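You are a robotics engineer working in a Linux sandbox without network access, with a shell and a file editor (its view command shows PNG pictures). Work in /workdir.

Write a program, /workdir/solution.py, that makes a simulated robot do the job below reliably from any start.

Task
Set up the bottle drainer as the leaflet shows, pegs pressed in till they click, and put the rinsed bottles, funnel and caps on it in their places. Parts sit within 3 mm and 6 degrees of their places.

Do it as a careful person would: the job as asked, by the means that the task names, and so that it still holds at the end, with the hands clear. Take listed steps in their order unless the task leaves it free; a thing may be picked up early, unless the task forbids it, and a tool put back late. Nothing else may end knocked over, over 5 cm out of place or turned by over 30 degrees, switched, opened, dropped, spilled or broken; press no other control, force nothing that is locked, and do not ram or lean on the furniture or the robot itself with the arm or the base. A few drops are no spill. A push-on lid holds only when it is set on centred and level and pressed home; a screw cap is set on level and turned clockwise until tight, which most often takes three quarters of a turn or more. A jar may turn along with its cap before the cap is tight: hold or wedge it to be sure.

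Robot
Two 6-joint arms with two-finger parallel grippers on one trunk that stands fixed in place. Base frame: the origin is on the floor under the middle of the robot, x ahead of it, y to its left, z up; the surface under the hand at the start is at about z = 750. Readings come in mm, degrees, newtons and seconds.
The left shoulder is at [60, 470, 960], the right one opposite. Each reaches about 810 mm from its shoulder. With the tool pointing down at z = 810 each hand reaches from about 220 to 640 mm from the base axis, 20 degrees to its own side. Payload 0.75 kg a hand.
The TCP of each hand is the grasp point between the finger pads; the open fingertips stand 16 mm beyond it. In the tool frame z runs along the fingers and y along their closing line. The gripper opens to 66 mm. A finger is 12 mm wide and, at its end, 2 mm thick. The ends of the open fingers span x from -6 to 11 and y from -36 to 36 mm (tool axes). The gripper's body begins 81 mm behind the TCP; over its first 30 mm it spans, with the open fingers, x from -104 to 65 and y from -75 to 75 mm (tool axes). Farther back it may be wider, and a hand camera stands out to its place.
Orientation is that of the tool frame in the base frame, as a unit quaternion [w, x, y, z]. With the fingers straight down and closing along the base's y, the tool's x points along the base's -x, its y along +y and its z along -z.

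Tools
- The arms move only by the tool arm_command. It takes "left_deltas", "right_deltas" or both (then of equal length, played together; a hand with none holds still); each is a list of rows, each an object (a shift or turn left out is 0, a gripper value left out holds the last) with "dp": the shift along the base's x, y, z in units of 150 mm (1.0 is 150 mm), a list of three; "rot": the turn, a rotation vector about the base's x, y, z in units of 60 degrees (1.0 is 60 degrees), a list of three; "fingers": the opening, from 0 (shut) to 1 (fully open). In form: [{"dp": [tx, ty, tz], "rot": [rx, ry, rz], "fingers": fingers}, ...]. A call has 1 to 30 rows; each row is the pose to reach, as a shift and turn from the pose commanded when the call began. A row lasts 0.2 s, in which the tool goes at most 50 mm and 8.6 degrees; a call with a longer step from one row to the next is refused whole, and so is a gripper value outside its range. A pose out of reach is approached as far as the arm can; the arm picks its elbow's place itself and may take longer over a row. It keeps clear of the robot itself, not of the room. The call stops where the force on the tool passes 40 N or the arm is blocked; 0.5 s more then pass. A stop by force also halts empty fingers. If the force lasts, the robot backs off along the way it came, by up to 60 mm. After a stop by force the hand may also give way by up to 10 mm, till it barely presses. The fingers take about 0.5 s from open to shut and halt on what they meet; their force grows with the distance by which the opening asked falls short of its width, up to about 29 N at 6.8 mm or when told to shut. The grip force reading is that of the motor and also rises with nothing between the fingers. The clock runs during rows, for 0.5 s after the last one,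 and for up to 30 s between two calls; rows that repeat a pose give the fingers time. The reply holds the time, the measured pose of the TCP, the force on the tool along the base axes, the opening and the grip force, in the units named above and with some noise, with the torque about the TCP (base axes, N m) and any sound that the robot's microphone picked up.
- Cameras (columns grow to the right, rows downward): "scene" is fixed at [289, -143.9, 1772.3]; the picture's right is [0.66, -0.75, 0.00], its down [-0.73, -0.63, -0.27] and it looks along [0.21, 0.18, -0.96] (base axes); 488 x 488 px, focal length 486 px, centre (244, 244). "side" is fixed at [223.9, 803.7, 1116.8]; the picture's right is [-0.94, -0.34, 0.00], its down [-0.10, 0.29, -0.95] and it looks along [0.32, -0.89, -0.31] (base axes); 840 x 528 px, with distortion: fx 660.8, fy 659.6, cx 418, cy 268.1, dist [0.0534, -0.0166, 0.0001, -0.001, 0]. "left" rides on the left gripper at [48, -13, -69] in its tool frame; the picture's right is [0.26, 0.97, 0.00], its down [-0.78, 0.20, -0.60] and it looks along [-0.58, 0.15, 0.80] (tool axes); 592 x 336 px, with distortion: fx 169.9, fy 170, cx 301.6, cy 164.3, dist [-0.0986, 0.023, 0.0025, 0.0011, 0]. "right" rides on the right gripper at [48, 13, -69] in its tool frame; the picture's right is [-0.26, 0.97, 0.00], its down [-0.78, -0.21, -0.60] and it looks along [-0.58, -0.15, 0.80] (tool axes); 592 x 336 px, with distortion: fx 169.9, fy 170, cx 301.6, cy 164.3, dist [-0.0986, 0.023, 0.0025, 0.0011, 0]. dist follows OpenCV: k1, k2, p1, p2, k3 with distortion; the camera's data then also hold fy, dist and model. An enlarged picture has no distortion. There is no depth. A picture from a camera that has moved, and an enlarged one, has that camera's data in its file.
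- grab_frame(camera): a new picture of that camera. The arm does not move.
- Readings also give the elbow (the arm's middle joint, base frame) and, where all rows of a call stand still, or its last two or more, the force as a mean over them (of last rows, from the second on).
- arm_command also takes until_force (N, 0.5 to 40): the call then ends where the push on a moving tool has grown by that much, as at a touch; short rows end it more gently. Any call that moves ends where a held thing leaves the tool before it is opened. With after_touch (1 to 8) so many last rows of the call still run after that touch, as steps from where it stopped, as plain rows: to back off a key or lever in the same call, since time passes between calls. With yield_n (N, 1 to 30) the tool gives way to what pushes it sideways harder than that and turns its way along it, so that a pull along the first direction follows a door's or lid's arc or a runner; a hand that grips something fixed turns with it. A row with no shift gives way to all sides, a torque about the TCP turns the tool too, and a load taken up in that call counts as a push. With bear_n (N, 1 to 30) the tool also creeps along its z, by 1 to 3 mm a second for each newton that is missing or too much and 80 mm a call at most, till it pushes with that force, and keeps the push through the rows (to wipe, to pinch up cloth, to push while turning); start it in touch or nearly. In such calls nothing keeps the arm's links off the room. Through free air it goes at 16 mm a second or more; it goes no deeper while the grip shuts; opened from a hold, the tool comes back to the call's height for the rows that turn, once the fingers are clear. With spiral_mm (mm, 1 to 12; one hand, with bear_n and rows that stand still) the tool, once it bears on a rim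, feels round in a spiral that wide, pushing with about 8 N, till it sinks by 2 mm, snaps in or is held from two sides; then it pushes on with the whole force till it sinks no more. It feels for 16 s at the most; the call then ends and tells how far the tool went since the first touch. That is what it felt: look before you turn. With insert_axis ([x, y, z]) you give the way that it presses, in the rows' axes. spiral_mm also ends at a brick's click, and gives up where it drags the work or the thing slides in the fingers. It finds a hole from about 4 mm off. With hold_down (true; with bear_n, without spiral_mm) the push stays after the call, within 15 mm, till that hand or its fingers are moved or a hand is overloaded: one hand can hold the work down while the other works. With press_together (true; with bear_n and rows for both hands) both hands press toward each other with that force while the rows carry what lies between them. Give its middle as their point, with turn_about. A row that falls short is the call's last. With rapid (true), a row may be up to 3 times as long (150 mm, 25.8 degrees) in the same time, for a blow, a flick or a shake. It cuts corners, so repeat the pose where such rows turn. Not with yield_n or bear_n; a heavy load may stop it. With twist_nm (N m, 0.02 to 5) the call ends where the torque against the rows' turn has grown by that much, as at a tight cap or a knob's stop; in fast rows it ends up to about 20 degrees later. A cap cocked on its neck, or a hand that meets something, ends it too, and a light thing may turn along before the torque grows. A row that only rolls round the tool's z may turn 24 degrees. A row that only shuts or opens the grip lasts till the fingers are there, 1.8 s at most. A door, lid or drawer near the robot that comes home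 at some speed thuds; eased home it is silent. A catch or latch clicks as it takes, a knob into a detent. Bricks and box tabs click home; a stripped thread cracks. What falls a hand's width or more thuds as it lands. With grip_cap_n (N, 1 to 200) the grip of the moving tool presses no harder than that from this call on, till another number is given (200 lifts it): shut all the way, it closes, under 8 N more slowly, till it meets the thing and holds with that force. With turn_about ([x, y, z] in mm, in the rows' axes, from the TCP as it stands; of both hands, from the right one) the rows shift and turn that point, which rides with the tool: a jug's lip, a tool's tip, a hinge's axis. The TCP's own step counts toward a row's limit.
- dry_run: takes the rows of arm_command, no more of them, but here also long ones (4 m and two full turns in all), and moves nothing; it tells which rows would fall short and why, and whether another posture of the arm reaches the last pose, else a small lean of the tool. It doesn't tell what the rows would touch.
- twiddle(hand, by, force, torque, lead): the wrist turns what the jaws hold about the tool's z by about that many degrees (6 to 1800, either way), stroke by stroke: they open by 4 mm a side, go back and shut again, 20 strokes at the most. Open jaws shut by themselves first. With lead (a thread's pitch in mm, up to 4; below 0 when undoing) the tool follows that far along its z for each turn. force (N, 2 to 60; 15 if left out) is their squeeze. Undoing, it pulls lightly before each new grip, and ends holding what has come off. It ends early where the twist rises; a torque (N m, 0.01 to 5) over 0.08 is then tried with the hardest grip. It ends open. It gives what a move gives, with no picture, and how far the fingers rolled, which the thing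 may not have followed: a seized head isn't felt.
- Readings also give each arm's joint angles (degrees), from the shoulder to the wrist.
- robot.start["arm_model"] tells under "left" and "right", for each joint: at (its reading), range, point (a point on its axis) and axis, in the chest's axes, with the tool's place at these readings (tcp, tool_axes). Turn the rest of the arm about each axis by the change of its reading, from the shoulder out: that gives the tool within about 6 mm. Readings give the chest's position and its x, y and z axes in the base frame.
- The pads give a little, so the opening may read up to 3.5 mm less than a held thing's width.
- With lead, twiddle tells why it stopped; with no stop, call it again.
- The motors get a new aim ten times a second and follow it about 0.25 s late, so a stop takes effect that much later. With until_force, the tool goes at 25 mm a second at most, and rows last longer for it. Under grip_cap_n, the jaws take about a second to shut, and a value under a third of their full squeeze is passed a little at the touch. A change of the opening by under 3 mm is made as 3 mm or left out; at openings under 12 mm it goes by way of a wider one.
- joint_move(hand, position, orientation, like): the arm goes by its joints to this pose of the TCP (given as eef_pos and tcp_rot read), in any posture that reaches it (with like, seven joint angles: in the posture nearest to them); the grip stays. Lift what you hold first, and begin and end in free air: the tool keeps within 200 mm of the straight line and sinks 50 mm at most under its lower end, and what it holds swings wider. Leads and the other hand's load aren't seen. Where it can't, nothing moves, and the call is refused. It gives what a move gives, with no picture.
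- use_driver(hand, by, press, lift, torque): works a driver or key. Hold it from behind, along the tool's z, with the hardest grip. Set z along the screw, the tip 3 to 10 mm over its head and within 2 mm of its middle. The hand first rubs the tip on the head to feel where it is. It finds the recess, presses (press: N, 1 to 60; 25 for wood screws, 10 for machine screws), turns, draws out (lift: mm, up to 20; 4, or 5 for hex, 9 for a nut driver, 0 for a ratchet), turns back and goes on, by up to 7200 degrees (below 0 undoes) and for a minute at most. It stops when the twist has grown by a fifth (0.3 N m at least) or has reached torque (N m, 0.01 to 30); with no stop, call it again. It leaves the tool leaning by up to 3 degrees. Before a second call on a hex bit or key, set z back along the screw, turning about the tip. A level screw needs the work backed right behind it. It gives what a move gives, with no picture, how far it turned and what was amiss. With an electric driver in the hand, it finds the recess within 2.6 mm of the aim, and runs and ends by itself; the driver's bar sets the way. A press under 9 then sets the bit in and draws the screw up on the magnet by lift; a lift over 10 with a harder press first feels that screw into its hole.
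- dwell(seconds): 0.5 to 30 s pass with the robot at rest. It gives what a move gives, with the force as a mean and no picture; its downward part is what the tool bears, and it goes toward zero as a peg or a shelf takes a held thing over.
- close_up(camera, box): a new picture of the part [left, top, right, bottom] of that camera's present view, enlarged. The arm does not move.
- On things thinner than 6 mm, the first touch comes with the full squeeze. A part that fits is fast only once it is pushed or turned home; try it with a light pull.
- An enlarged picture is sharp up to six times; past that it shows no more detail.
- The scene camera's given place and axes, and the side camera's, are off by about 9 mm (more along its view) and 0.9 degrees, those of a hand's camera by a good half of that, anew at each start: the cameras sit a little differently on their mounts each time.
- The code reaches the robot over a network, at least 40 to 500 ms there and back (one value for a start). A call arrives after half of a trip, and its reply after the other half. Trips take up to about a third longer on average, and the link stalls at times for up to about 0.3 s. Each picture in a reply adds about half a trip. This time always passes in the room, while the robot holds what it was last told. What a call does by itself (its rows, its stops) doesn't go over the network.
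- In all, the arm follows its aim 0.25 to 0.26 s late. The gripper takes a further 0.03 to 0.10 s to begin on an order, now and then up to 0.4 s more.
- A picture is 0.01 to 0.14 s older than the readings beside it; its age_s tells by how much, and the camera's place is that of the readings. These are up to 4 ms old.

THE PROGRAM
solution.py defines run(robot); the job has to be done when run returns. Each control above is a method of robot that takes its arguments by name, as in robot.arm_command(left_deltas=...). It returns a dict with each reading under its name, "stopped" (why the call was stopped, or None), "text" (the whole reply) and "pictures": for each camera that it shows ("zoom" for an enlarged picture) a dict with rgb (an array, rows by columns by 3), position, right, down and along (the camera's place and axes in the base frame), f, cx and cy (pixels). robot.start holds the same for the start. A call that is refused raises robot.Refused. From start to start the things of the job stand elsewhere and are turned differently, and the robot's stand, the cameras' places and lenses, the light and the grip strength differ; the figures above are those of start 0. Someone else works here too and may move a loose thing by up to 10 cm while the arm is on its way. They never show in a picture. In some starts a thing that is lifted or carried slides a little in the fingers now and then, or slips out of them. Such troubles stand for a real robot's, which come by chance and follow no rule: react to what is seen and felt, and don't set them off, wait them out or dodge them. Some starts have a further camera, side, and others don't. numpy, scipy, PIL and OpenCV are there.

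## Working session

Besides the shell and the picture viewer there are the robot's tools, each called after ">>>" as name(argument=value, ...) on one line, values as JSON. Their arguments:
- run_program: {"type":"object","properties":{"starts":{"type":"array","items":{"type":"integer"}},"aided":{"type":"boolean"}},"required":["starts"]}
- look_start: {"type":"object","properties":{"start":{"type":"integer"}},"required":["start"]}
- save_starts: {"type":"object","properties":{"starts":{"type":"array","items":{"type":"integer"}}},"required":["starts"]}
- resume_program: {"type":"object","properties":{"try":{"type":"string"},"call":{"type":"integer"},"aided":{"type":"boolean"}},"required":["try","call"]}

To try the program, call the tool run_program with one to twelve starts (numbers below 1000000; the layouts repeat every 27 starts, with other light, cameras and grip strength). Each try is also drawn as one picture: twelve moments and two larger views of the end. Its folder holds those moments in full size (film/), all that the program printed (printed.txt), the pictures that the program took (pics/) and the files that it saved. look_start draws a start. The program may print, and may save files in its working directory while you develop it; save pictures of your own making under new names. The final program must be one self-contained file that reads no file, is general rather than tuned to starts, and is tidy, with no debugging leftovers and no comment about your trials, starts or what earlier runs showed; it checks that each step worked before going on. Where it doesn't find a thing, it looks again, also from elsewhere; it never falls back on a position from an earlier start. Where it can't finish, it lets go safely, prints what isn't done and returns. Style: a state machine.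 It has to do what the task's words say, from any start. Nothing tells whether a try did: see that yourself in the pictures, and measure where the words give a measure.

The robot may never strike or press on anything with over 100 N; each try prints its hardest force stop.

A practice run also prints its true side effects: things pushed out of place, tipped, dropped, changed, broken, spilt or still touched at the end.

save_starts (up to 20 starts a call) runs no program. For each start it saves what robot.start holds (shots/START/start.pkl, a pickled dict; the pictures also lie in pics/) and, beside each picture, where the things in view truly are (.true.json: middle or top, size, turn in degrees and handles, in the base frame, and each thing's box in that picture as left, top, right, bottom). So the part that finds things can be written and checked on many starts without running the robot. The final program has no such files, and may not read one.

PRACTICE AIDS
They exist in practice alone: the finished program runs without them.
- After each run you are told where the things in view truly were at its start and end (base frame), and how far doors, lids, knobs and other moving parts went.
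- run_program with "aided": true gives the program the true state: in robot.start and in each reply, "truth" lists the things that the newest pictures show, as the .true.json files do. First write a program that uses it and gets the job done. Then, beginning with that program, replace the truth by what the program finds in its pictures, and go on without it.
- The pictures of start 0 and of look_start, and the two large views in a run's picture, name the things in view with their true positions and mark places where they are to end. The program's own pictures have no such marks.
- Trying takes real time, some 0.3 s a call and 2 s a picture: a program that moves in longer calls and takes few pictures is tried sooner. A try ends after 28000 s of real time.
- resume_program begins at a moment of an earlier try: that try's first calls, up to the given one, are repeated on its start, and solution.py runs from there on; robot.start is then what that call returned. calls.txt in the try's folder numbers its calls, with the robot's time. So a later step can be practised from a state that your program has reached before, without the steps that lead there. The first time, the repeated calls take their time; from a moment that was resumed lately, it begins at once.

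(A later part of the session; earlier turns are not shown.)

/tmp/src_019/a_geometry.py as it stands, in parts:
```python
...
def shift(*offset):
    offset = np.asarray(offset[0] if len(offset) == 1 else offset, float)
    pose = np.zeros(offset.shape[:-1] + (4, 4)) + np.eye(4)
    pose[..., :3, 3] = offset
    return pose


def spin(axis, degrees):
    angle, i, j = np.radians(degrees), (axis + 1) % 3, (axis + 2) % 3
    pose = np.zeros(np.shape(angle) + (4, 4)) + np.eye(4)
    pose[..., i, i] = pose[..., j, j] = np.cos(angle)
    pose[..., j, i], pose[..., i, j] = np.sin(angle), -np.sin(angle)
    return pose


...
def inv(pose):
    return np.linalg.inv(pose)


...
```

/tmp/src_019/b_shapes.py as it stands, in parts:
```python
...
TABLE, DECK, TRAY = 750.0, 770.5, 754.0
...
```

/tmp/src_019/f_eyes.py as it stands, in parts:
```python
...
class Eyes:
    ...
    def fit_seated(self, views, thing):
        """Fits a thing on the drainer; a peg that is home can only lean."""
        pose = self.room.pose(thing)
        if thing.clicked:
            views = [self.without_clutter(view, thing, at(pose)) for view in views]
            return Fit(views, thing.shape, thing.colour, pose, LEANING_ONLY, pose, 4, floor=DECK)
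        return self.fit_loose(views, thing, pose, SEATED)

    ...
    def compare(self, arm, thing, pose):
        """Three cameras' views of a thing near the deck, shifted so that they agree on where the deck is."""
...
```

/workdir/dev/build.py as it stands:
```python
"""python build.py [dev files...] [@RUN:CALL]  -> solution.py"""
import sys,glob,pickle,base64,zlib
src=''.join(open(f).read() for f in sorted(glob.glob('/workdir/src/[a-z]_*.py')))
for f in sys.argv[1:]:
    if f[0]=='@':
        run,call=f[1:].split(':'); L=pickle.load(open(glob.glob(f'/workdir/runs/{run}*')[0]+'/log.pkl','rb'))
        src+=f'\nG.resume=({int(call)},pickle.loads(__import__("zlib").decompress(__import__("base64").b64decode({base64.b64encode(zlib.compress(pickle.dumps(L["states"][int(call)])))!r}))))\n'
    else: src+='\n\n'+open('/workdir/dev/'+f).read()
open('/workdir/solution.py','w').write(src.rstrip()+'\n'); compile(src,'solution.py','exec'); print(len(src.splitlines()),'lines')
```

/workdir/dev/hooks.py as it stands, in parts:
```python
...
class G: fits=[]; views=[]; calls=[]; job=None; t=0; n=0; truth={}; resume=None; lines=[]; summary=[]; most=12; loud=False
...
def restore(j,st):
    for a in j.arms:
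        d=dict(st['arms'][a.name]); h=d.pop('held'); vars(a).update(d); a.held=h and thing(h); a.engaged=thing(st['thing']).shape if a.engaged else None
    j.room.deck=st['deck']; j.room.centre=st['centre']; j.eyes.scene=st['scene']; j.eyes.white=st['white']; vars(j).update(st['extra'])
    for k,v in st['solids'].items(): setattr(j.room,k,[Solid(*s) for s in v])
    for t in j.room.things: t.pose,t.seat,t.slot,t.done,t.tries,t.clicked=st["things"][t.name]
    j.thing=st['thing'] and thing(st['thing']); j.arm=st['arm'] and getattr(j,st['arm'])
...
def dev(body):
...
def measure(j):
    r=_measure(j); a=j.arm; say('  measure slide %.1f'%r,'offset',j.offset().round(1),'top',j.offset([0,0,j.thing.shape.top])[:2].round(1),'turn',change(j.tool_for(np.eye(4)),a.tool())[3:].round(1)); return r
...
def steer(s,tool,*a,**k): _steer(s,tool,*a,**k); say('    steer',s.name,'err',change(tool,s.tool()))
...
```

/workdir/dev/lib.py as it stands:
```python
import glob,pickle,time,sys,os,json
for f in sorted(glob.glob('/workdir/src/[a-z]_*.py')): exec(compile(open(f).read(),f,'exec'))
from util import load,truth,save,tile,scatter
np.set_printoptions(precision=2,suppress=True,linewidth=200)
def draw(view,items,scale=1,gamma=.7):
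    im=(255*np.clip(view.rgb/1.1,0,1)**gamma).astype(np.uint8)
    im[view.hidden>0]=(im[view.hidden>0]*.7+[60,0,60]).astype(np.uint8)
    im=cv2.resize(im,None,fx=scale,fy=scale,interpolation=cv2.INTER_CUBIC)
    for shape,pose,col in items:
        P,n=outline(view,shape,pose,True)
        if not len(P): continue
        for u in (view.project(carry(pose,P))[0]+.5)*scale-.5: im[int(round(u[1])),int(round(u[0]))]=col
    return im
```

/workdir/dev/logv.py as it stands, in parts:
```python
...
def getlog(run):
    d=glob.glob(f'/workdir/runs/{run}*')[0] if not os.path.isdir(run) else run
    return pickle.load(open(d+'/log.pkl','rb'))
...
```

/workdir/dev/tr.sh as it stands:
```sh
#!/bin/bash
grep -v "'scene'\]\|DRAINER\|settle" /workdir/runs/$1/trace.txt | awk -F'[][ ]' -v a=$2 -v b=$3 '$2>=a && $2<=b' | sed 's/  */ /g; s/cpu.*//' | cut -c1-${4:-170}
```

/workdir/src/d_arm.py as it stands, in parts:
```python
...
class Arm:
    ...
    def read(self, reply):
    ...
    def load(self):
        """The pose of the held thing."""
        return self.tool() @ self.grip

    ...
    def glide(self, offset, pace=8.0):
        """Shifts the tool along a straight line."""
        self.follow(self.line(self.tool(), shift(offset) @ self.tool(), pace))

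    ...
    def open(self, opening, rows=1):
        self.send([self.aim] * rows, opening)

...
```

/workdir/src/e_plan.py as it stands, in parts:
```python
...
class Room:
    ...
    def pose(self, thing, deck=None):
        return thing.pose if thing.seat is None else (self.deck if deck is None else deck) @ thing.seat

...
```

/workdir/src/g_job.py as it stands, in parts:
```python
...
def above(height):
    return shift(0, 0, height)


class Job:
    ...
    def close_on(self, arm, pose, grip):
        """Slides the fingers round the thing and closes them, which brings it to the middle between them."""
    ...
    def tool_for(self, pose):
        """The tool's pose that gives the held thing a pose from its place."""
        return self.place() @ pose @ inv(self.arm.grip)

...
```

```bash
cd /workdir/dev; export OMP_NUM_THREADS=1 OPENBLAS_NUM_THREADS=1; python fin.py 019 2>&1 | cut -c1-700; ./tr.sh 019_start41 470 640 150 | head -150
```

```text
32  | pin -0.4,0.0 t0 (0.1,0.4 t0) y0(-0) | gre -1.6,-0.0 t0 (-0.4,0.3 t1) y-2(-2) | ora 0.6,0.9 t0 (0.7,0.6 t0) y-1(0) | pur -1.0,-0.2 t1 (0.2,-0.1 t0) y0(-0) | yel -1.6,-0.2 t0 (0.1,-1.0 t1) y-2(-3) | fun -1.0,-0.0 t0 (0.0,0.1 t0) | le 0.6,0.0 t0 | mi 0.0,0.0 t0 | ri -0.6,-0.0 t1
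34  | capr 0.0,-1.2 t0 (-0.3,-0.5 t0) | pin 0.6,-1.0 t0 (0.5,0.2 t0) y1(2) | cap1 -0.5,-1.2 t0 (-0.9,-0.7 t1) | gre 0.5,-2.0 t0 (0.5,-1.2 t0) y0(-1) | cap2 0.2,-1.2 t0 (0.2,-0.5 t1) | ora 0.6,-1.1 t0 (0.3,-0.8 t0) y-1(-0) | cap3 1.0,-1.2 t0 (0.4,-1.0 t1) | pur 0.0,-1.1 t0 (0.0,-0.1 t0) y-1(-1) | cap4 -0.3,0.8 t0 (0.0,0.8 t1) | yel 0.4,-0.1 t0 (0.9,-0.1 t1) y-2(-3) | cap5 0.5,-0.2 t0 (0.1,-0.3 t1) | fun 1.0,-1.0 t0 (1.1,-0.1 t1) | le 0.6,-1.0 t0 | mi 0.0,-1.0 t0 | ri 0.4,0.0 t0
36  | capr 1.0,-0.2 t0 (0.4,0.6 t1) | pin -0.4,0.0 t0 (-0.2,0.4 t1) y0(0) | cap3 1.0,-0.2 t0 (0.8,0.1 t1) | gre -0.6,-0.0 t0 (-0.6,0.4 t0) y0(-0) | cap2 1.2,-1.2 t0 (0.6,-1.2 t0) | ora -0.4,-0.1 t0 (-1.1,0.4 t0) y0(-0) | cap1 1.4,0.8 t0 (0.9,0.6 t0) | pur -1.0,-0.2 t0 (-1.2,0.2 t1) y-3(-2) | cap4 -1.2,-1.2 t0 (-1.4,-1.6 t1) | yel -0.6,0.8 t1 (0.1,0.8 t1) y-1(-2) | cap5 -0.5,-1.2 t0 (-0.6,-0.9 t1) | fun -1.0,1.0 t0 (-0.4,1.8 t0) | le 0.6,-1.0 t0 | mi 0.0,0.0 t1 | ri -0.6,-0.0 t0
38  | capr 0.9,0.8 t0 (0.1,0.2 t1) | pin 0.9,0.1 t0 (0.0,0.1 t0) y-1(-1) | cap1 -1.0,1.2 t0 (-1.4,0.8 t0) | gre 0.3,-1.3 t0 (0.5,-0.6 t0) y-1(-1) | cap2 -0.1,-0.0 t0 (-0.4,-0.7 t0) | ora 1.7,-0.4 t0 (0.9,-0.2 t0) y-1(1) | cap3 -0.1,0.9 t0 (-0.6,0.3 t0) | pur 0.1,1.6 t0 (-0.0,1.2 t0) y-1(-3) | cap4 1.7,-0.3 t0 (1.5,-1.1 t1) | yel 0.2,-0.7 t1 (0.5,-1.2 t1) y-1(-3) | cap5 -0.2,1.7 t0 (0.1,0.9 t0) | fun 1.1,-0.1 t0 (0.7,-0.2 t1) | le 0.8,-0.9 t0 | mi 0.1,-0.1 t0 | ri 0.4,-0.3 t0
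39  | le 0.8,-0.4 t0 | mi -0.7,-0.0 t1 | ri -1.1,-0.5 t0
41  | capr 0.4,-0.5 t0 (0.2,-0.1 t0) | pin -1.6,-0.3 t0 (-0.5,0.6 t0) y0(1) | cap1 0.2,0.2 t0 (0.5,0.5 t0) | gre -0.5,0.4 t0 (0.4,1.0 t1) y3(2) | cap2 -0.3,-1.1 t0 (0.2,-0.2 t0) | ora -1.0,0.7 t0 (-0.1,1.4 t0) y-2(-2) | cap3 1.3,-1.6 t0 (1.6,-0.6 t1) | pur -0.1,-0.0 t0 (0.6,0.9 t1) y-2(-2) | cap4 0.1,0.2 t0 (0.3,1.0 t0) | yel 2.8,-1.0 t9 (2.8,-0.0 t8) y4(2) | cap5 0.7,-0.2 t0 (0.5,0.6 t1) | fun -0.7,-1.0 t0 (0.2,0.5 t0) | le -0.6,-0.4 t0 | mi -0.6,0.0 t0 | ri 0.5,0.3 t0
43  | capr -0.0,-0.4 t0 (0.2,0.4 t0) | pin 0.2,-0.9 t0 (0.2,-0.6 t1) y-2(-1) | cap1 -0.1,-0.4 t0 (-0.3,-0.2 t0) | gre -1.1,0.9 t0 (-0.7,0.5 t0) y-4(-4) | cap2 0.4,0.6 t0 (0.0,0.1 t1) | ora -1.9,0.7 t1 (-1.5,0.2 t1) y-2(-0) | cap3 -0.1,1.6 t0 (-0.6,1.2 t1) | pur 0.0,-0.3 t0 (0.0,-0.6 t0) y-1(-1) | cap4 -0.5,-0.5 t0 (-0.4,-0.6 t1) | yel -0.2,0.7 t0 (0.3,0.2 t1) y-3(-5) | cap5 -1.0,1.5 t0 (-1.2,1.0 t1) | fun 0.0,0.0 t0 (0.0,0.4 t0) | le 0.2,0.1 t0 | mi 0.0,0.0 t0 | ri -0.1,-0.0 t0
44  | capr -0.0,-0.2 t0 (0.3,0.6 t1) | pin -0.4,-1.0 t0 (-0.2,0.2 t0) y-1(1) | cap1 -0.5,-1.2 t0 (-0.2,-0.7 t0) | gre -1.5,-2.0 t0 (-0.3,-0.9 t1) y-5(-5) | cap2 1.2,-1.2 t0 (1.6,-0.8 t0) | ora -0.4,0.9 t0 (0.3,1.1 t0) y-2(-1) | cap4 -1.2,-0.3 t0 (-0.9,0.3 t0) | pur -1.0,-0.2 t0 (-0.9,0.7 t1) y-1(1) | cap3 -0.0,-0.2 t0 (-0.2,0.0 t0) | yel -0.6,-0.2 t0 (0.4,0.4 t0) y-1(-3) | cap5 -1.5,-0.3 t0 (-1.0,0.5 t1) | fun -1.0,-0.0 t0 (-0.7,0.7 t0) | le -0.4,-1.0 t0 | mi 0.0,-1.0 t0 | ri -0.6,-0.0 t0
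47 
48 
49  | capr -1.1,-0.5 t0 (0.3,0.3 t1) | pin -0.1,1.0 t0 (0.5,0.8 t1) y-1(-1) | cap1 -1.9,1.6 t0 (-1.4,1.2 t1) | gre -0.8,1.0 t0 (0.0,1.1 t1) y-2(-3) | cap2 -2.5,-0.4 t0 (-1.8,-1.0 t1) | ora -0.1,0.3 t0 (0.2,0.2 t0) y-2(-0) | cap3 -0.1,-0.6 t0 (0.5,-0.7 t1) | pur 0.0,0.3 t0 (0.6,-0.3 t0) y-2(-4) | cap4 -1.6,0.5 t0 (-1.5,-0.3 t1) | yel 0.1,0.2 t1 (0.3,-0.3 t1) y-2(-2) | cap5 -0.1,1.4 t0 (-0.1,0.7 t1) | fun -1.0,0.0 t0 (0.1,0.7 t1) | le -0.1,0.0 t0 | mi -1.0,-1.0 t1 | ri -0.8,-0.0 t0
50  | capr 1.0,1.0 t0 (0.2,0.4 t0) | pin 1.0,1.0 t0 (0.9,0.6 t1) y-1(-0) | cap2 0.0,0.0 t0 (0.1,0.1 t0) | gre 0.0,0.0 t0 (-0.4,0.6 t1) y0(-1) | cap3 0.0,0.0 t0 (-0.4,0.5 t0) | ora 0.0,1.0 t0 (-0.0,0.7 t0) y-2(-1) | cap4 0.0,0.0 t0 (-0.2,-0.4 t1) | pur 0.0,1.0 t0 (-0.4,0.6 t1) y-3(-2) | cap1 -1.0,-1.0 t0 (-1.7,-1.3 t0) | yel 0.0,0.0 t0 (-0.2,-0.2 t0) y-1(-3) | cap5 0.0,-1.0 t0 (-0.5,-0.8 t1) | fun -1.0,-1.0 t0 (-0.8,-0.3 t0) | le 0.0,0.0 t0 | mi 0.0,0.0 t0 | ri 0.0,0.0 t0
[474 720] fit#360 SMALL_BOTTLE purple ['scene', 'left', 'right'] sup 0.95/254 [ 1.5 0.2 0.4 0.1 -0.7 -0.6]
[474 720] measure slide 2.2 offset [ 1.1 -0.1 103.6] top [0. 0.3] turn [-0.2 -0.8 -0.6]
[475 722] steer right err [-0.35 1.03 0.04 0.28 -0.25 -0.09]
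[476 723] creep 1 [-0. 1.4 0.1] -> [ 0.1 0.9 -1. 0.3 -0. -0.1]
[479 723] fit#364 SMALL_BOTTLE purple ['scene', 'left', 'right'] sup 0.92/247 [ 0.1 -0.1 -0.2 -0.1 0.2 -1.3]
[479 723] measure slide 0.7 offset [ 0.1 0.7 90.8] top [0.3 0.4] turn [ 0.2 0.2 -1.3]
[479 723] == lower purple bottle right h68 tilt65 head7 roll0 
[480 725] steer right err [ 0.53 -1.15 0.86 -0.3 0.22 -0.3 ]
[483 725] fit#368 SMALL_BOTTLE purple ['scene', 'left', 'right'] sup 0.93/243 [ 0.1 -0. -0. 0.1 -0.2 -0.5]
[483 725] measure slide 0.4 offset [ 0.3 -1.6 68.8] top [ 0.4 -1.2] turn [-0.2 -0. -0.8]
[484 728] steer right err [ 0.6 -0.17 -0.4 -0.21 -0.02 0.17]
[485 729] steer right err [ 0.33 -0.76 -0.98 -0.05 0.08 0.27]
[485 729] == set_down purple bottle right h68 tilt64 head7 roll0 
[486 730] steer right err [-0.38 -2.51 -2.07 -0.6 -0.03 -0.19]
[488 732] creep 2 [-0.4 -2.4 -2.1] -> [ 0.1 0.1 -1. -0.2 0. 0.1]
[491 732] fit#372 SMALL_BOTTLE purple ['scene', 'left', 'right'] sup 0.94/218 [ 0. 0.2 1. -0. 0.1 -0.9]
[491 732] measure slide 1.2 offset [-0.1 0.1 4. ] top [0.2 0.3] turn [-0.2 0.2 -0.8]
[491 732] == let_go purple bottle right h67 tilt64 head8 roll0 
[493 737] == check purple bottle 
[496 737] fit#376 SMALL_BOTTLE purple ['scene', 'left', 'right'] sup 0.96/396 [ 0.2 1. 0.2 0.3 -0.1 -1.7]
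[496 737] seated purple bottle sup 0.96/396 [ 0.3 1.3 0.2 0.3 -0.1 -2.5]
[496 737] seat [ 0.28 1.31 0.17 0.3 -0.09 -2.54] miss [1.35 2.56]
[496 737] == fetch orange bottle 
[496 737] plan cost 2.5 left h71 tilt75 head-175 roll0 
[499 749] fit#377 SMALL_BOTTLE orange ['left'] sup 1.00/152 [ 1.1 -0.3 0.1 0.1 0.1 0.2]
[500 750] steer left err [-0.3 0.6 -1.13 0.1 -0. 0.02]
[501 752] steer left err [ 0.87 -0.1 -0.45 -0.07 0.11 0.01]
[502 754] gripped left 38.1 N 13.5
[503 755] == align orange bottle left h68 tilt75 head-175 roll0 
[510 775] fit#381 SMALL_BOTTLE orange ['scene', 'right', 'left'] sup 0.98/238 [ 0.3 0.2 -1.4 0.7 -0.4 -1.4]
[510 775] measure slide 1.9 offset [ 0.1 0.5 102.8] top [-0.6 -0.2] turn [ 0.6 -0.4 -1.2]
[511 776] steer left err [ 0.31 -0.17 -0.33 0.57 -0.16 -0. ]
[511 776] creep 0 [ 0.5 0.6 -0.3] -> [ 0.5 0.6 -0.3 0.6 -0.2 -0. ]
[514 776] fit#385 SMALL_BOTTLE orange ['scene', 'right', 'left'] sup 1.00/239 [ 0.1 0.2 0.1 0.4 0. -1. ]
[514 776] measure slide 0.7 offset [ 0.7 0.9 91.8] top [ 0.3 -0.4] turn [ 0.9 -0.1 -1.1]
[514 776] == lower orange bottle left h70 tilt74 head7 roll0 
[515 779] steer left err [ 0.27 0.78 4.38 -0.99 -0.2 0.05]
[518 779] fit#389 SMALL_BOTTLE orange ['scene', 'right', 'left'] sup 0.98/242 [-0.1 -0. -0.2 -0.1 -0. -0.4]
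[518 779] measure slide 0.3 offset [ 0.4 -0.6 72.2] top [0.3 1. ] turn [-1.1 -0.2 -0.3]
[519 781] steer left err [ 0.9 1.72 -3.58 0.24 0.13 -0.16]
[520 783] steer left err [0.95 1.27 1.2 0.22 0.27 0.21]
[520 783] == set_down orange bottle left h70 tilt74 head7 roll0 
[521 784] steer left err [-0.83 0.1 -1.02 0.02 -0.12 0.12]
[525 788] creep 4 [-0.9 0.1 -1. ] -> [-0. -0.1 -2.4 0.1 0.1 -0. ]
[528 788] fit#393 SMALL_BOTTLE orange ['scene', 'right', 'left'] sup 0.98/210 [-0.2 0.1 0.4 -0.8 0.7 -0.6]
[528 788] measure slide 1.2 offset [-1. -0.4 2. ] top [0.3 0.4] turn [-0.6 0.8 -0.6]
[528 788] == let_go orange bottle left h69 tilt75 head8 roll0 
[530 792] == check orange bottle 
[533 792] fit#397 SMALL_BOTTLE orange ['scene', 'right', 'left'] sup 0.94/435 [ 1.2 1.3 -0.1 -0.2 0.7 0.6]
[533 792] seated orange bottle sup 0.94/435 [-0.2 0.7 -0.1 -0.1 0.7 -0. ]
[533 792] seat [-0.15 0.73 -0.1 -0.15 0.67 -0.02] miss [1.28 0.69]
[533 792] == fetch yellow bottle 
[533 792] plan cost 3.1 left h36 tilt90 head-175 roll180 passing
[535 799] fit#398 SMALL_BOTTLE yellow ['left'] sup 1.00/174 [ 1. -0.3 0.1 0. -0.1 0.1]
[536 800] steer left err [ 1.2 0.33 0.69 -0.2 -0.02 -0.03]
[537 802] steer left err [-0.63 0.24 -0.32 -0.08 0.15 -0.02]
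[538 804] gripped left 37.7 N 14.0
[539 806] == hand_over yellow bottle left h38 tilt90 head-175 roll180 
[543 820] steer right err [ 0.83 -0.61 -0.71 0.04 0.05 0.32]
[545 820] fit#399 SMALL_BOTTLE yellow ['left', 'right'] sup 0.95/238 [ 0. 0.3 0.9 -0.1 0.8 -0.5]
[546 822] steer right err [-0.17 0.12 -1.08 -0.03 0.04 0.18]
[547 824] steer right err [ 0.59 0.11 -0.18 -0.11 -0.03 -0.16]
[548 826] gripped right 37.4 N 14.1
[550 830] == align yellow bottle right h69 tilt65 head5 roll0 
[555 836] fit#403 SMALL_BOTTLE yellow ['scene', 'left', 'right'] sup 0.95/246 [ 0.2 -0.3 -1.1 -0.2 -2.1 -0.2]
[555 836] measure slide 2.4 offset [ 1.4 -0.4 101.9] top [-1.6 0.1] turn [-0.1 -2.1 -0.3]
[556 838] steer right err [-0.5 -1.25 -1.18 -0.21 0.25 0.03]
[557 839] creep 1 [-0.8 -1.5 -1.2] -> [ 0.8 -0.6 0.2 -0.2 0.3 -0.2]
[560 839] fit#407 SMALL_BOTTLE yellow ['scene', 'left', 'right'] sup 0.94/241 [ 0. -0.1 0.1 -0. -0.1 -1.2]
[560 839] measure slide 0.5 offset [ 0.8 -0.8 92.3] top [ 1.1 -0.5] turn [-0.2 0.2 -1.5]
[560 839] == lower yellow bottle right h70 tilt63 head6 roll0 
[561 841] steer right err [ 0.06 2.85 1.14 0.37 -0.43 0.31]
[564 841] fit#411 SMALL_BOTTLE yellow ['scene', 'left', 'right'] sup 0.93/234 [-0.1 0. -0.2 0.2 0.4 -1. ]
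[564 841] measure slide 0.6 offset [ 0.7 3.4 69. ] top [0.5 2.6] turn [ 0.5 -0.1 -0.7]
[565 843] steer right err [ 0.4 1.58 1.07 0.18 -0.19 0.3 ]
[566 845] steer right err [-0.82 -0.27 -0.02 -0.01 -0.04 0.21]
[566 845] == set_down yellow bottle right h70 tilt63 head7 roll0 
[567 846] steer right err [-0.11 -2.96 -1.49 -0.34 -0.01 -0.22]
[573 852] creep 6 [-0.1 -2.9 -1.5] -> [-0.3 -0.3 -1.7 -0.1 0. 0. ]
[576 852] fit#415 SMALL_BOTTLE yellow ['scene', 'left', 'right'] sup 0.90/170 [-2.3 -0.3 0.1 0.5 -3.1 -0.2]
[576 852] measure slide 4.7 offset [-0.4 -0.4 2.4] top [-4.9 -0.4] turn [ 0.4 -3.1 -0.2]
[577 854] steer right err [-0.93 0.38 1.06 0.07 -0.02 0.1 ]
[578 855] creep 1 [-0.9 0.4 1.1] -> [ 0. -0.4 1.3 0.1 0. -0. ]
[581 855] fit#419 SMALL_BOTTLE yellow ['scene', 'left', 'right'] sup 0.95/168 [ 0.1 0.1 0.1 -0.1 0.6 -0.3]
[581 855] measure slide 0.7 offset [-0.3 -0.2 5.4] top [ 0.6 -0.3] turn [ 0. 0.6 -0.3]
[582 856] steer right err [ 1.41 0.38 1.43 0.4 -0.14 -0.18]
[582 856] == let_go yellow bottle right h70 tilt61 head8 roll0 
[584 860] == check yellow bottle 
[587 860] fit#423 SMALL_BOTTLE yellow ['scene', 'left', 'right'] sup 0.90/337 [ 0.1 -0.7 -0.1 0.1 6.3 0.2]
[587 860] seated yellow bottle sup 0.90/337 [-2.9 0.7 0.2 0.9 6.2 0. ]
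[587 860] seat [-2.91 0.66 0.16 0.85 6.22 0.02] miss [6.34 6.28]
[587 860] == adjust yellow bottle 
[588 862] steer right err [-1.57 0.29 -1.12 -0.13 0.01 0.22]
[589 864] steer right err [-0.07 -0.52 -0.63 -0.12 0.14 -0.06]
[590 865] gripped right 37.7 N 13.5
[594 866] fit#427 SMALL_BOTTLE yellow ['scene', 'left', 'right'] sup 0.94/159 [-1.1 -0.6 0.1 -0.4 -2.1 -0.1]
[594 866] measure slide 2.7 offset [-1.6 -0.7 6. ] top [ 4.5 -1.2] turn [-0.1 4.1 0.1]
[594 866] == set_down yellow bottle right h70 tilt59 head9 roll0 
[595 868] steer right err [ 1.96 -0.21 1.23 0.03 -0.03 -0.04]
[598 871] creep 3 [ 2. -0.2 1.2] -> [-0.4 -0.4 -1. -0.1 -0. 0.2]
[601 871] fit#431 SMALL_BOTTLE yellow ['scene', 'left', 'right'] sup 0.93/161 [-0.3 -0.1 -1. 0.1 -1.9 -0.3]
[601 871] measure slide 2.2 offset [ 0.7 -0.7 2. ] top [-2.1 -0.4] turn [ 0. -1.9 -0. ]
[602 873] steer right err [-1.34 -0.15 -0.93 -0.03 0.24 -0.18]
[603 874] creep 1 [-1.3 -0.1 -0.9] -> [-0.2 -0.1 0.8 0.1 0.2 -0.3]
[606 874] fit#435 SMALL_BOTTLE yellow ['scene', 'left', 'right'] sup 0.91/160 [ 0.1 0.1 0.1 0.1 0. -0.3]
[606 874] measure slide 0.3 offset [-0.5 0.2 4.8] top [-0.1 -0.1] turn [ 0.2 0.3 -0.6]
[607 875] steer right err [ 1.95 0.65 1.22 0.47 -0.4 -0.04]
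[607 875] == let_go yellow bottle right h70 tilt57 head9 roll0 
[609 879] == check yellow bottle 
[612 879] fit#439 SMALL_BOTTLE yellow ['scene', 'left', 'right'] sup 0.87/272 [-0.9 -0.8 0.2 -0.5 7.6 -0.3]
[612 879] seated yellow bottle sup 0.87/272 [-4. 0.6 0.6 0.4 7.6 -0.4]
[612 879] seat [-4.04 0.55 0.59 0.38 7.58 -0.38] miss [7.17 7.6 ]
[612 879] == adjust yellow bottle 
[613 881] steer right err [-1.81 -0.34 -1.57 -0.23 -0.06 -0.02]
[614 883] steer right err [-0.29 -0.57 -0.27 -0.2 0.16 0.04]
[615 884] gripped right 35.9 N 11.2
[619 886] fit#443 SMALL_BOTTLE yellow ['scene', 'left', 'right'] sup 0.94/150 [-1.9 -0.7 -0.3 0.5 -4.5 0.7]
[619 886] measure slide 5.6 offset [-2.7 -0.8 5.4] top [ 2. -1.3] turn [-0.1 3.2 0.4]
[619 886] == set_down yellow bottle right h71 tilt53 head9 roll0 
[620 887] steer right err [ 1.67 -0.28 1.38 0.34 -0.11 0.12]
[622 889] creep 2 [ 1.7 -0.4 1.4] -> [-0.4 0.4 -0.5 0. 0. 0.1]
[625 889] fit#447 SMALL_BOTTLE yellow ['scene', 'left', 'right'] sup 0.96/149 [-0.6 -0.1 0. 0.1 -1.1 0.3]
[625 889] measure slide 1.5 offset [-0.1 0.4 3.5] top [-1.8 0.5] turn [ 0.1 -1.1 0.4]
[631 896] creep 6 [-1.8 0.3 -0.5] -> [ 0.2 0.7 0.4 0. -1. 0.2]
[634 896] fit#451 SMALL_BOTTLE yellow ['scene', 'left', 'right'] sup 0.95/151 [-0. 0. 0. -0.1 -0.1 0.4]
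[634 896] measure slide 0.2 offset [1.8 0.5 4.5] top [0.2 0.8] turn [-0. -1.1 0.6]
[634 896] == let_go yellow bottle right h70 tilt51 head9 roll0 
[636 900] == check yellow bottle 
[639 900] fit#455 SMALL_BOTTLE yellow ['scene', 'left', 'right'] sup 0.95/265 [-0.5 -0.5 -0.1 -1.3 7.8 -0.7]
[639 900] seated yellow bottle sup 0.95/265 [-4.6 -0.1 0.4 -0.3 7.9 -0.1]
[639 900] seat [-4.61 -0.07 0.35 -0.27 7.93 -0.14] miss [7.13 7.93]
[639 900] == adjust yellow bottle 
[640 902] steer right err [-0.63 0.34 -0.04 0.04 -0.24 0.19]
```

```bash
cd /workdir/dev; export OMP_NUM_THREADS=1 OPENBLAS_NUM_THREADS=1; grep -n "seated.*short peg\|TROUBLE" ../runs/019_start41/trace.txt | cut -c1-150; ./tr.sh 019_start41 640 760 130 | grep "seated\|measure\|==" | head -60; python logv.py 019_start41 F403 f407 f423
```

```text
142:[56 110] TROUBLE press left long peg the left long peg did not snap in
389:[264 374]     seated left short peg sup 0.96/386 [-0.  -0.  -0.1  1.1  0.2 -0. ]
425:[290 410]     seated middle short peg sup 0.96/397 [-0.   0.  -0.1  0.7 -0.3  0. ]
458:[317 454]     seated right short peg sup 0.88/411 [-0.  -0.  -0.  -0.7  0.2  0. ]
1093:[744 988] TROUBLE adjust yellow bottle the fingers did not close on the yellow bottle
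[646 907] measure slide 3.8 offset [-2.8 -4. 5.8] top [ 4.1 -0.9] turn [-2.5 4.4 1.1]
[646 907] == set_down yellow bottle right h71 tilt49 head10 roll0 
[652 910] measure slide 1.5 offset [ 0.1 -0.3 4.7] top [-1.8 0.4] turn [-0.4 -1.3 0.1]
[656 912] measure slide 0.5 offset [0.2 0.9 4.9] top [0.5 0.6] turn [0.2 0.2 0.1]
[657 914] == let_go yellow bottle right h70 tilt48 head10 roll0 
[659 917] == check yellow bottle 
[662 917] seated yellow bottle sup 0.96/269 [-1.3 -0.2 0.1 0.8 4.9 1.1]
[662 917] == adjust yellow bottle 
[669 924] measure slide 3.7 offset [-3.4 -2.7 4.7] top [ 2.3 -2.2] turn [-0.7 3.8 1.5]
[669 924] == set_down yellow bottle right h69 tilt47 head11 roll0 
[679 932] measure slide 1.5 offset [-1.7 0.7 3.6] top [-1.2 0.9] turn [-0.1 0.4 0.1]
[683 933] measure slide 0.6 offset [ 0. -0. 3.9] top [-0.4 -0.3] turn [ 0.2 -0.2 -0.3]
[683 933] == let_go yellow bottle right h68 tilt47 head11 roll0 
[685 938] == check yellow bottle 
[688 938] seated yellow bottle sup 0.93/265 [-2. 1.5 -0.1 2. 4.9 1.8]
[688 938] == adjust yellow bottle 
[695 945] measure slide 2.9 offset [-2.7 -0.6 4.9] top [ 2.6 -1.8] turn [0.5 3.6 2.7]
[695 945] == set_down yellow bottle right h68 tilt46 head12 roll0 
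[700 948] measure slide 0.8 offset [ 0.3 -0.6 5.8] top [-0.5 -0.4] turn [-0. -0.6 0.3]
[701 950] == let_go yellow bottle right h67 tilt45 head12 roll0 
[703 954] == check yellow bottle 
[706 954] seated yellow bottle sup 0.95/273 [ -0. -1.4 0.1 0.1 1.6 -10.7]
[706 954] == adjust yellow bottle 
[713 961] measure slide 4.3 offset [-1.1 -3.2 2.5] top [-0.2 -1.6] turn [ -1.2 0.3 -10.9]
[713 961] == set_down yellow bottle right h68 tilt44 head13 roll0 
[720 966] measure slide 4.0 offset [-0.4 -0.7 3.9] top [-3.5 -0.3] turn [ 0. -2.1 -0.5]
[726 969] measure slide 0.7 offset [-0.9 -0. 4.1] top [1.1 0.3] turn [-0.4 1.3 -0.2]
[736 977] measure slide 2.5 offset [-1.5 -0.1 3.7] top [ 0.4 -0.2] turn [-0.1 1.2 -0. ]
[736 977] == let_go yellow bottle right h68 tilt45 head14 roll0 
[738 982] == check yellow bottle 
[741 982] seated yellow bottle sup 0.91/245 [-3.1 0.8 0.3 1.2 7.9 1.9]
[741 982] == adjust yellow bottle 
[744 988] == recover yellow bottle 
[748 991] == survey yellow bottle 
[755 998] == fetch cap 1 
380 views 768 fits
```

View /workdir/v/log.png

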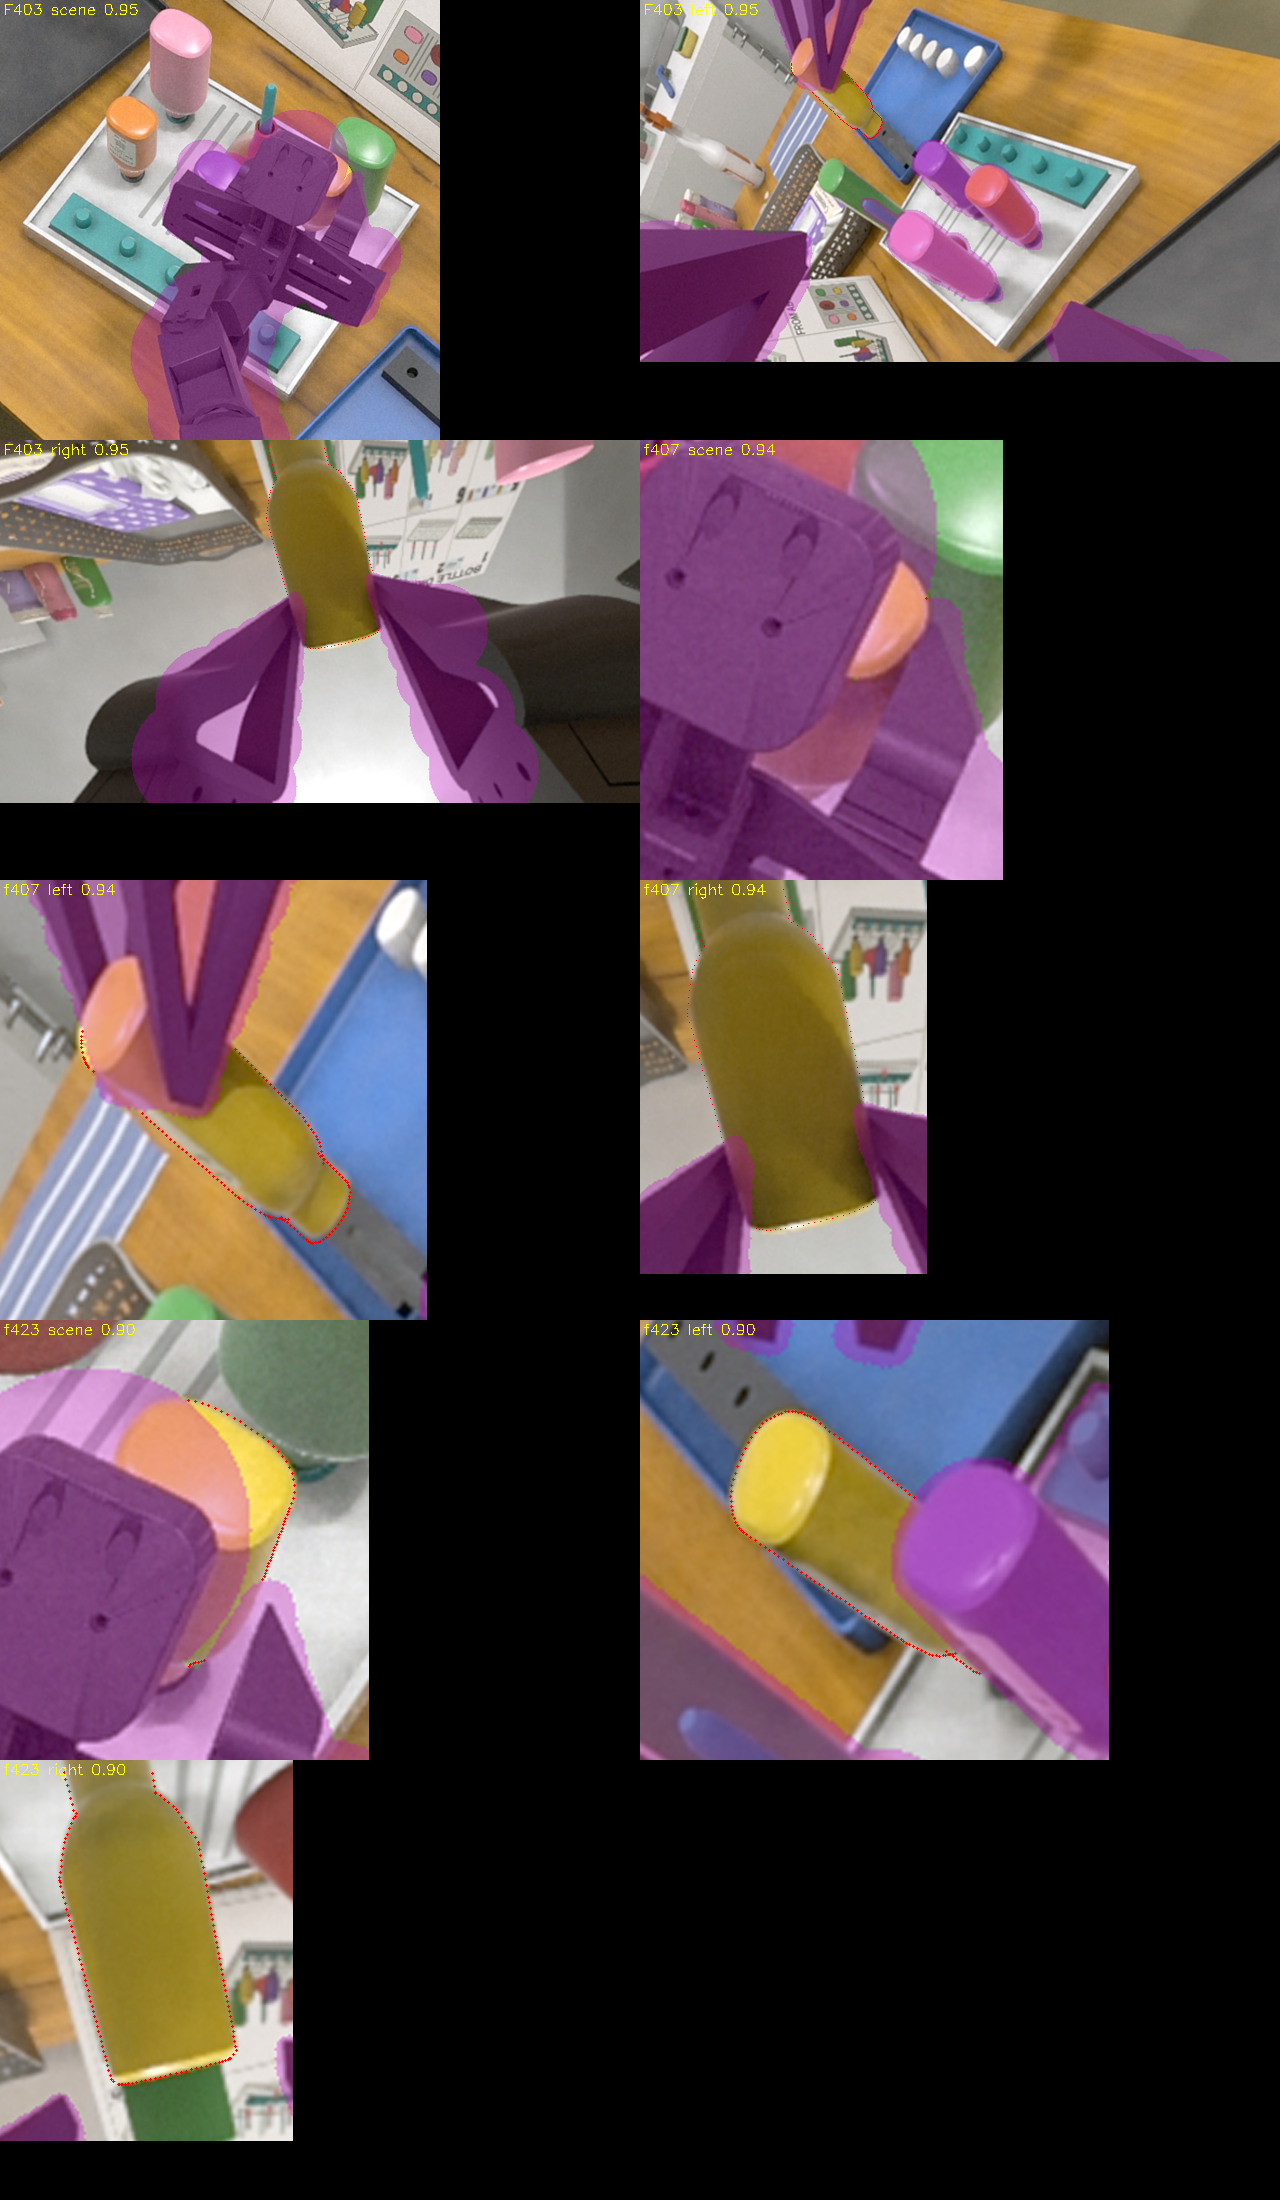

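```bash
cd /workdir/dev; python - <<'E'
import re
s=open('hooks.py').read()
s=s.replace("vars(a).update(d); a.held","vars(a).update(d); a.errors=np.r_[a.errors,np.zeros(17-len(a.errors))]; a.held")
open('hooks.py','w').write(s)
s=open('sim.py').read(); print([l for l in s.splitlines() if 'size=15' in l]); open('sim.py','w').write(s.replace('size=15','size=17'))
E
cat > x41.py <<'E'
def body(j):
    G.loud=True
    arm,t=j.arm,j.thing
    if not arm.held:
        j.close_on(arm,j.room.pose(t),inv(arm.grip)); arm.glide([0,0,8],3)
    j.measure()
    arm.steer(j.tool_for(above(12)),3)
    j.measure()
    for h in (40,70,110):
        arm.steer(j.tool_for(above(h)),4)
    j.measure()
    views=j.eyes.compare(arm,t.base,j.room.pose(t.base))
    j.eyes.fit_seated(views,t.base)
run=dev(body)
E
python - <<'E'
import pickle,glob
L=pickle.load(open('/workdir/runs/019_start41/log.pkl','rb')); print([(k,v['state']) for k,v in L['states'].items() if 555<k<640])
E
python build.py hooks.py x41.py @019_start41:587; ls ../runs | tail -3; sed -n 585,590p ../runs/019_start41/calls.txt
```

```text
['        for a in s.arms.values(): a.errors=s.rng.normal(size=15)*ARM_FREEDOM*.6; a.cmd=a.shoulder@links(a.q)[-1]']
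[(560, 'lower'), (566, 'set_down'), (582, 'let_go'), (584, 'check'), (587, 'adjust'), (594, 'set_down'), (607, 'let_go'), (609, 'check'), (612, 'adjust'), (619, 'set_down'), (634, 'let_go'), (636, 'check'), (639, 'adjust')]
2016 lines
019_start48
019_start49
019_start50
585 859.8 s close_up
586 859.9 s close_up
587 860.0 s grab_frame
588 861.8 s arm_command
589 863.8 s arm_command
590 865.4 s arm_command
```

>>> resume_program(try="019_start41", call=587, aided=true)

```text
start 41: the program ran to its end; ended at 879 s after 24 calls; force stops 0; side effects: dry yellow is still touched; picture: runs/020_start41/film.png
truly, at the start (base frame, mm): bottle drainer middle [461.0, -96.0, 762.0], turned -83.0 degrees; cap rail middle [396.0, -390.0, 768.0], turned -92.0 degrees; rinsed pink bottle middle [515.0, 263.0, 771.0], turned -95.0 degrees; rinsed cap middle [316.0, -283.0, 763.0], turned -174.0 degrees; rinsed green bottle middle [509.0, 189.0, 771.0], turned -95.0 degrees; rinsed cap middle [331.0, -340.0, 763.0], turned -92.0 degrees; rinsed orange bottle middle [354.0, 202.0, 769.0], turned -95.0 degrees; rinsed cap middle [330.0, -388.0, 763.0], turned -92.0 degrees; rinsed purple bottle middle [348.0, 127.0, 769.0], turned -95.0 degrees; rinsed cap middle [328.0, -436.0, 763.0], turned -92.0 degrees; rinsed yellow bottle middle [361.0, 277.0, 769.0], turned -95.0 degrees; rinsed cap middle [327.0, -484.0, 763.0], turned -92.0 degrees; small funnel middle [510.0, 115.0, 787.0], turned -95.0 degrees; long peg middle [460.0, -292.0, 830.0], turned -92.0 degrees; long peg middle [459.0, -332.0, 830.0], turned -92.0 degrees; long peg middle [458.0, -372.0, 830.0], turned -92.0 degrees
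truly, at the end (base frame, mm): bottle drainer middle [461.0, -96.0, 762.0], turned -83.0 degrees; cap rail middle [392.0, -105.0, 776.0], turned 97.0 degrees; rinsed pink bottle middle [507.0, -8.0, 845.0], turned -83.0 degrees; rinsed cap middle [315.0, -284.0, 763.0], turned -175.0 degrees; rinsed green bottle middle [528.0, -170.0, 845.0], turned -83.0 degrees; rinsed cap middle [330.0, -342.0, 763.0], turned -93.0 degrees; rinsed orange bottle middle [442.0, -15.0, 827.0], turned 95.0 degrees; rinsed cap middle [327.0, -390.0, 763.0], turned -92.0 degrees; rinsed purple bottle middle [453.0, -97.0, 827.0], turned -85.0 degrees; rinsed cap middle [326.0, -437.0, 763.0], turned -92.0 degrees; rinsed yellow bottle middle [464.0, -178.0, 938.0], turned -85.0 degrees; rinsed cap middle [323.0, -486.0, 763.0], turned -92.0 degrees; small funnel middle [518.0, -90.0, 803.0], turned -12.0 degrees; long peg middle [508.0, -8.0, 830.0], turned -39.0 degrees; long peg middle [519.0, -89.0, 830.0], turned 51.0 degrees; long peg middle [529.0, -170.0, 830.0], turned 34.0 degrees
[592 863]     steer right err [-1.65  0.61 -0.21 -0.13 -0.11  0.18]
[593 865]     steer right err [ 0.37 -1.18 -0.75 -0.35  0.04  0.23]
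[594 867]     gripped right 37.7 N 13.8
[598 868]     fit#0 DRAINER white ['scene'] sup 1.00/133 [-0.  -0.  -0.1 -0.   0.  -0. ]
[598 868]     fit#1 DRAINER white ['left'] sup 1.00/175 [-0.1 -0.1 -0.  -0.1  0.2 -0. ]
[598 868]     fit#2 DRAINER white ['right'] sup 1.00/26 [-0.6  0.1 -1.2  0.   0.   0. ]
[598 868]     fit#3 SMALL_BOTTLE yellow ['scene', 'left', 'right'] sup 0.96/161 [-1.3 -1.1 -0.9 -1.1 -2.9  0.4]
[598 868]   measure slide 3.9 offset [-1.2 -2.7  5.8] top [ 3.8 -1.8] turn [-0.9  3.3  0.5]
[599 870]     steer right err [ 1.49  0.83  1.26  0.2  -0.1  -0.04]
[602 870]     fit#4 DRAINER white ['scene'] sup 1.00/135 [ 0.   0.  -0.1 -0.   0.  -0. ]
[602 870]     fit#5 DRAINER white ['left'] sup 1.00/174 [-0.1 -0.   0.  -0.1  0.1 -0. ]
[602 870]     fit#6 DRAINER white ['right'] sup 1.00/23 [-0.5  0.  -0.7  0.   0.  -0. ]
[602 870]     fit#7 SMALL_BOTTLE yellow ['scene', 'left', 'right'] sup 0.92/169 [-0.3  0.1 -0.1 -0.1 -0.9 -0.2]
[602 870]   measure slide 1.1 offset [ 2.1  0.9 13.2] top [0.6 0.8] turn [ 0.1 -1.  -0.2]
[603 873]     steer right err [-0.67 -1.11 -0.66  0.15  0.01 -0.23]
[604 875]     steer right err [ 0.56 -1.41 -0.84 -0.12 -0.02 -0.48]
[605 878]     steer right err [-0.57 -0.04 -0.18  0.24  0.02  0.25]
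[608 878]     fit#8 DRAINER white ['scene'] sup 1.00/105 [-0.   0.  -0.1 -0.   0.   0. ]
[608 878]     fit#9 DRAINER white ['left'] sup 1.00/170 [ 0.3  0.3 -0.  -0.1  0.1 -0. ]
[608 878]     fit#10 DRAINER white ['right'] sup 0.00/0 [ 0.  0.  0.  0.  0. -0.]
[608 878]     fit#11 SMALL_BOTTLE yellow ['scene', 'left', 'right'] sup 0.87/231 [ 1.6  0.4 -0.5 -0.4  2.  -1.2]
[608 878]   measure slide 3.6 offset [ -0.4   0.4 109.3] top [2.5 0.2] turn [-0.1  2.  -1. ]
[611 878]     fit#12 DRAINER white ['scene'] sup 1.00/105 [-0.  -0.  -0.1 -0.   0.   0. ]
[611 878]     fit#13 DRAINER white ['left'] sup 1.00/173 [ 0.1  0.1 -0.1 -0.1  0.1 -0. ]
[611 878]     fit#14 DRAINER white ['right'] sup 0.00/0 [ 0.  0.  0.  0.  0. -0.]
[611 878]     fit#15 SHORT_PEG grey ['scene', 'left', 'right'] sup 0.54/68 [-0.3 -0.3 -0.   0.4 -0.4  0. ]
[611 878]     seated right short peg sup 0.54/68 [ 0.   0.  -0.  -0.4 -0.3  0. ]
SUMMARY done 12/18;
```

```bash
cd /workdir/dev; export OMP_NUM_THREADS=1 OPENBLAS_NUM_THREADS=1; python - <<'E'
from fin import *
L=getlog('019_start41')
for i,v in enumerate(L['views']):
    if 550<v['n']<640 and v['camera']=='right':
        tr=v['truth']; y=[t for t in tr if 'yellow' in t['name']]; 
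        if y: y=y[0]; print(v['n'],i,(inv(shift(461,-96,DECK)@spin(Z,7)@shift(-8,-82,14+42.5))@np.r_[y['centre'],1]).round(1),y['tilt'],y['yaw'])
E
python logv.py 019_start41 f415 f419 -g
```

```text
555 208 [ -1.1  -0.5 103.    1. ] 179 -87.0
560 211 [-0.1 -0.6 93.   1. ] 179 -86.0
564 214 [ 0.4  3.3 70.   1. ] 179 -85.0
576 217 [-1.1 -0.5  4.   1. ] 179 -84.0
581 220 [ 1.9 -0.9  6.   1. ] 177 -84.0
587 223 [ 1.9 -0.9 -1.   1. ] 174 -84.0
594 226 [ 2.8 -1.   6.   1. ] 174 -85.0
601 229 [ 1.9 -0.9  3.   1. ] 178 -85.0
606 232 [2.  0.1 6.  1. ] 176 -85.0
612 235 [ 1.9 -0.9 -1.   1. ] 173 -84.0
619 238 [ 1.9 -0.9  5.   1. ] 173 -86.0
625 241 [2.  0.1 3.  1. ] 177 -87.0
634 244 [4.1 0.9 4.  1. ] 176 -87.0
639 247 [ 2.   0.1 -1.   1. ] 172 -87.0
380 views 768 fits
```

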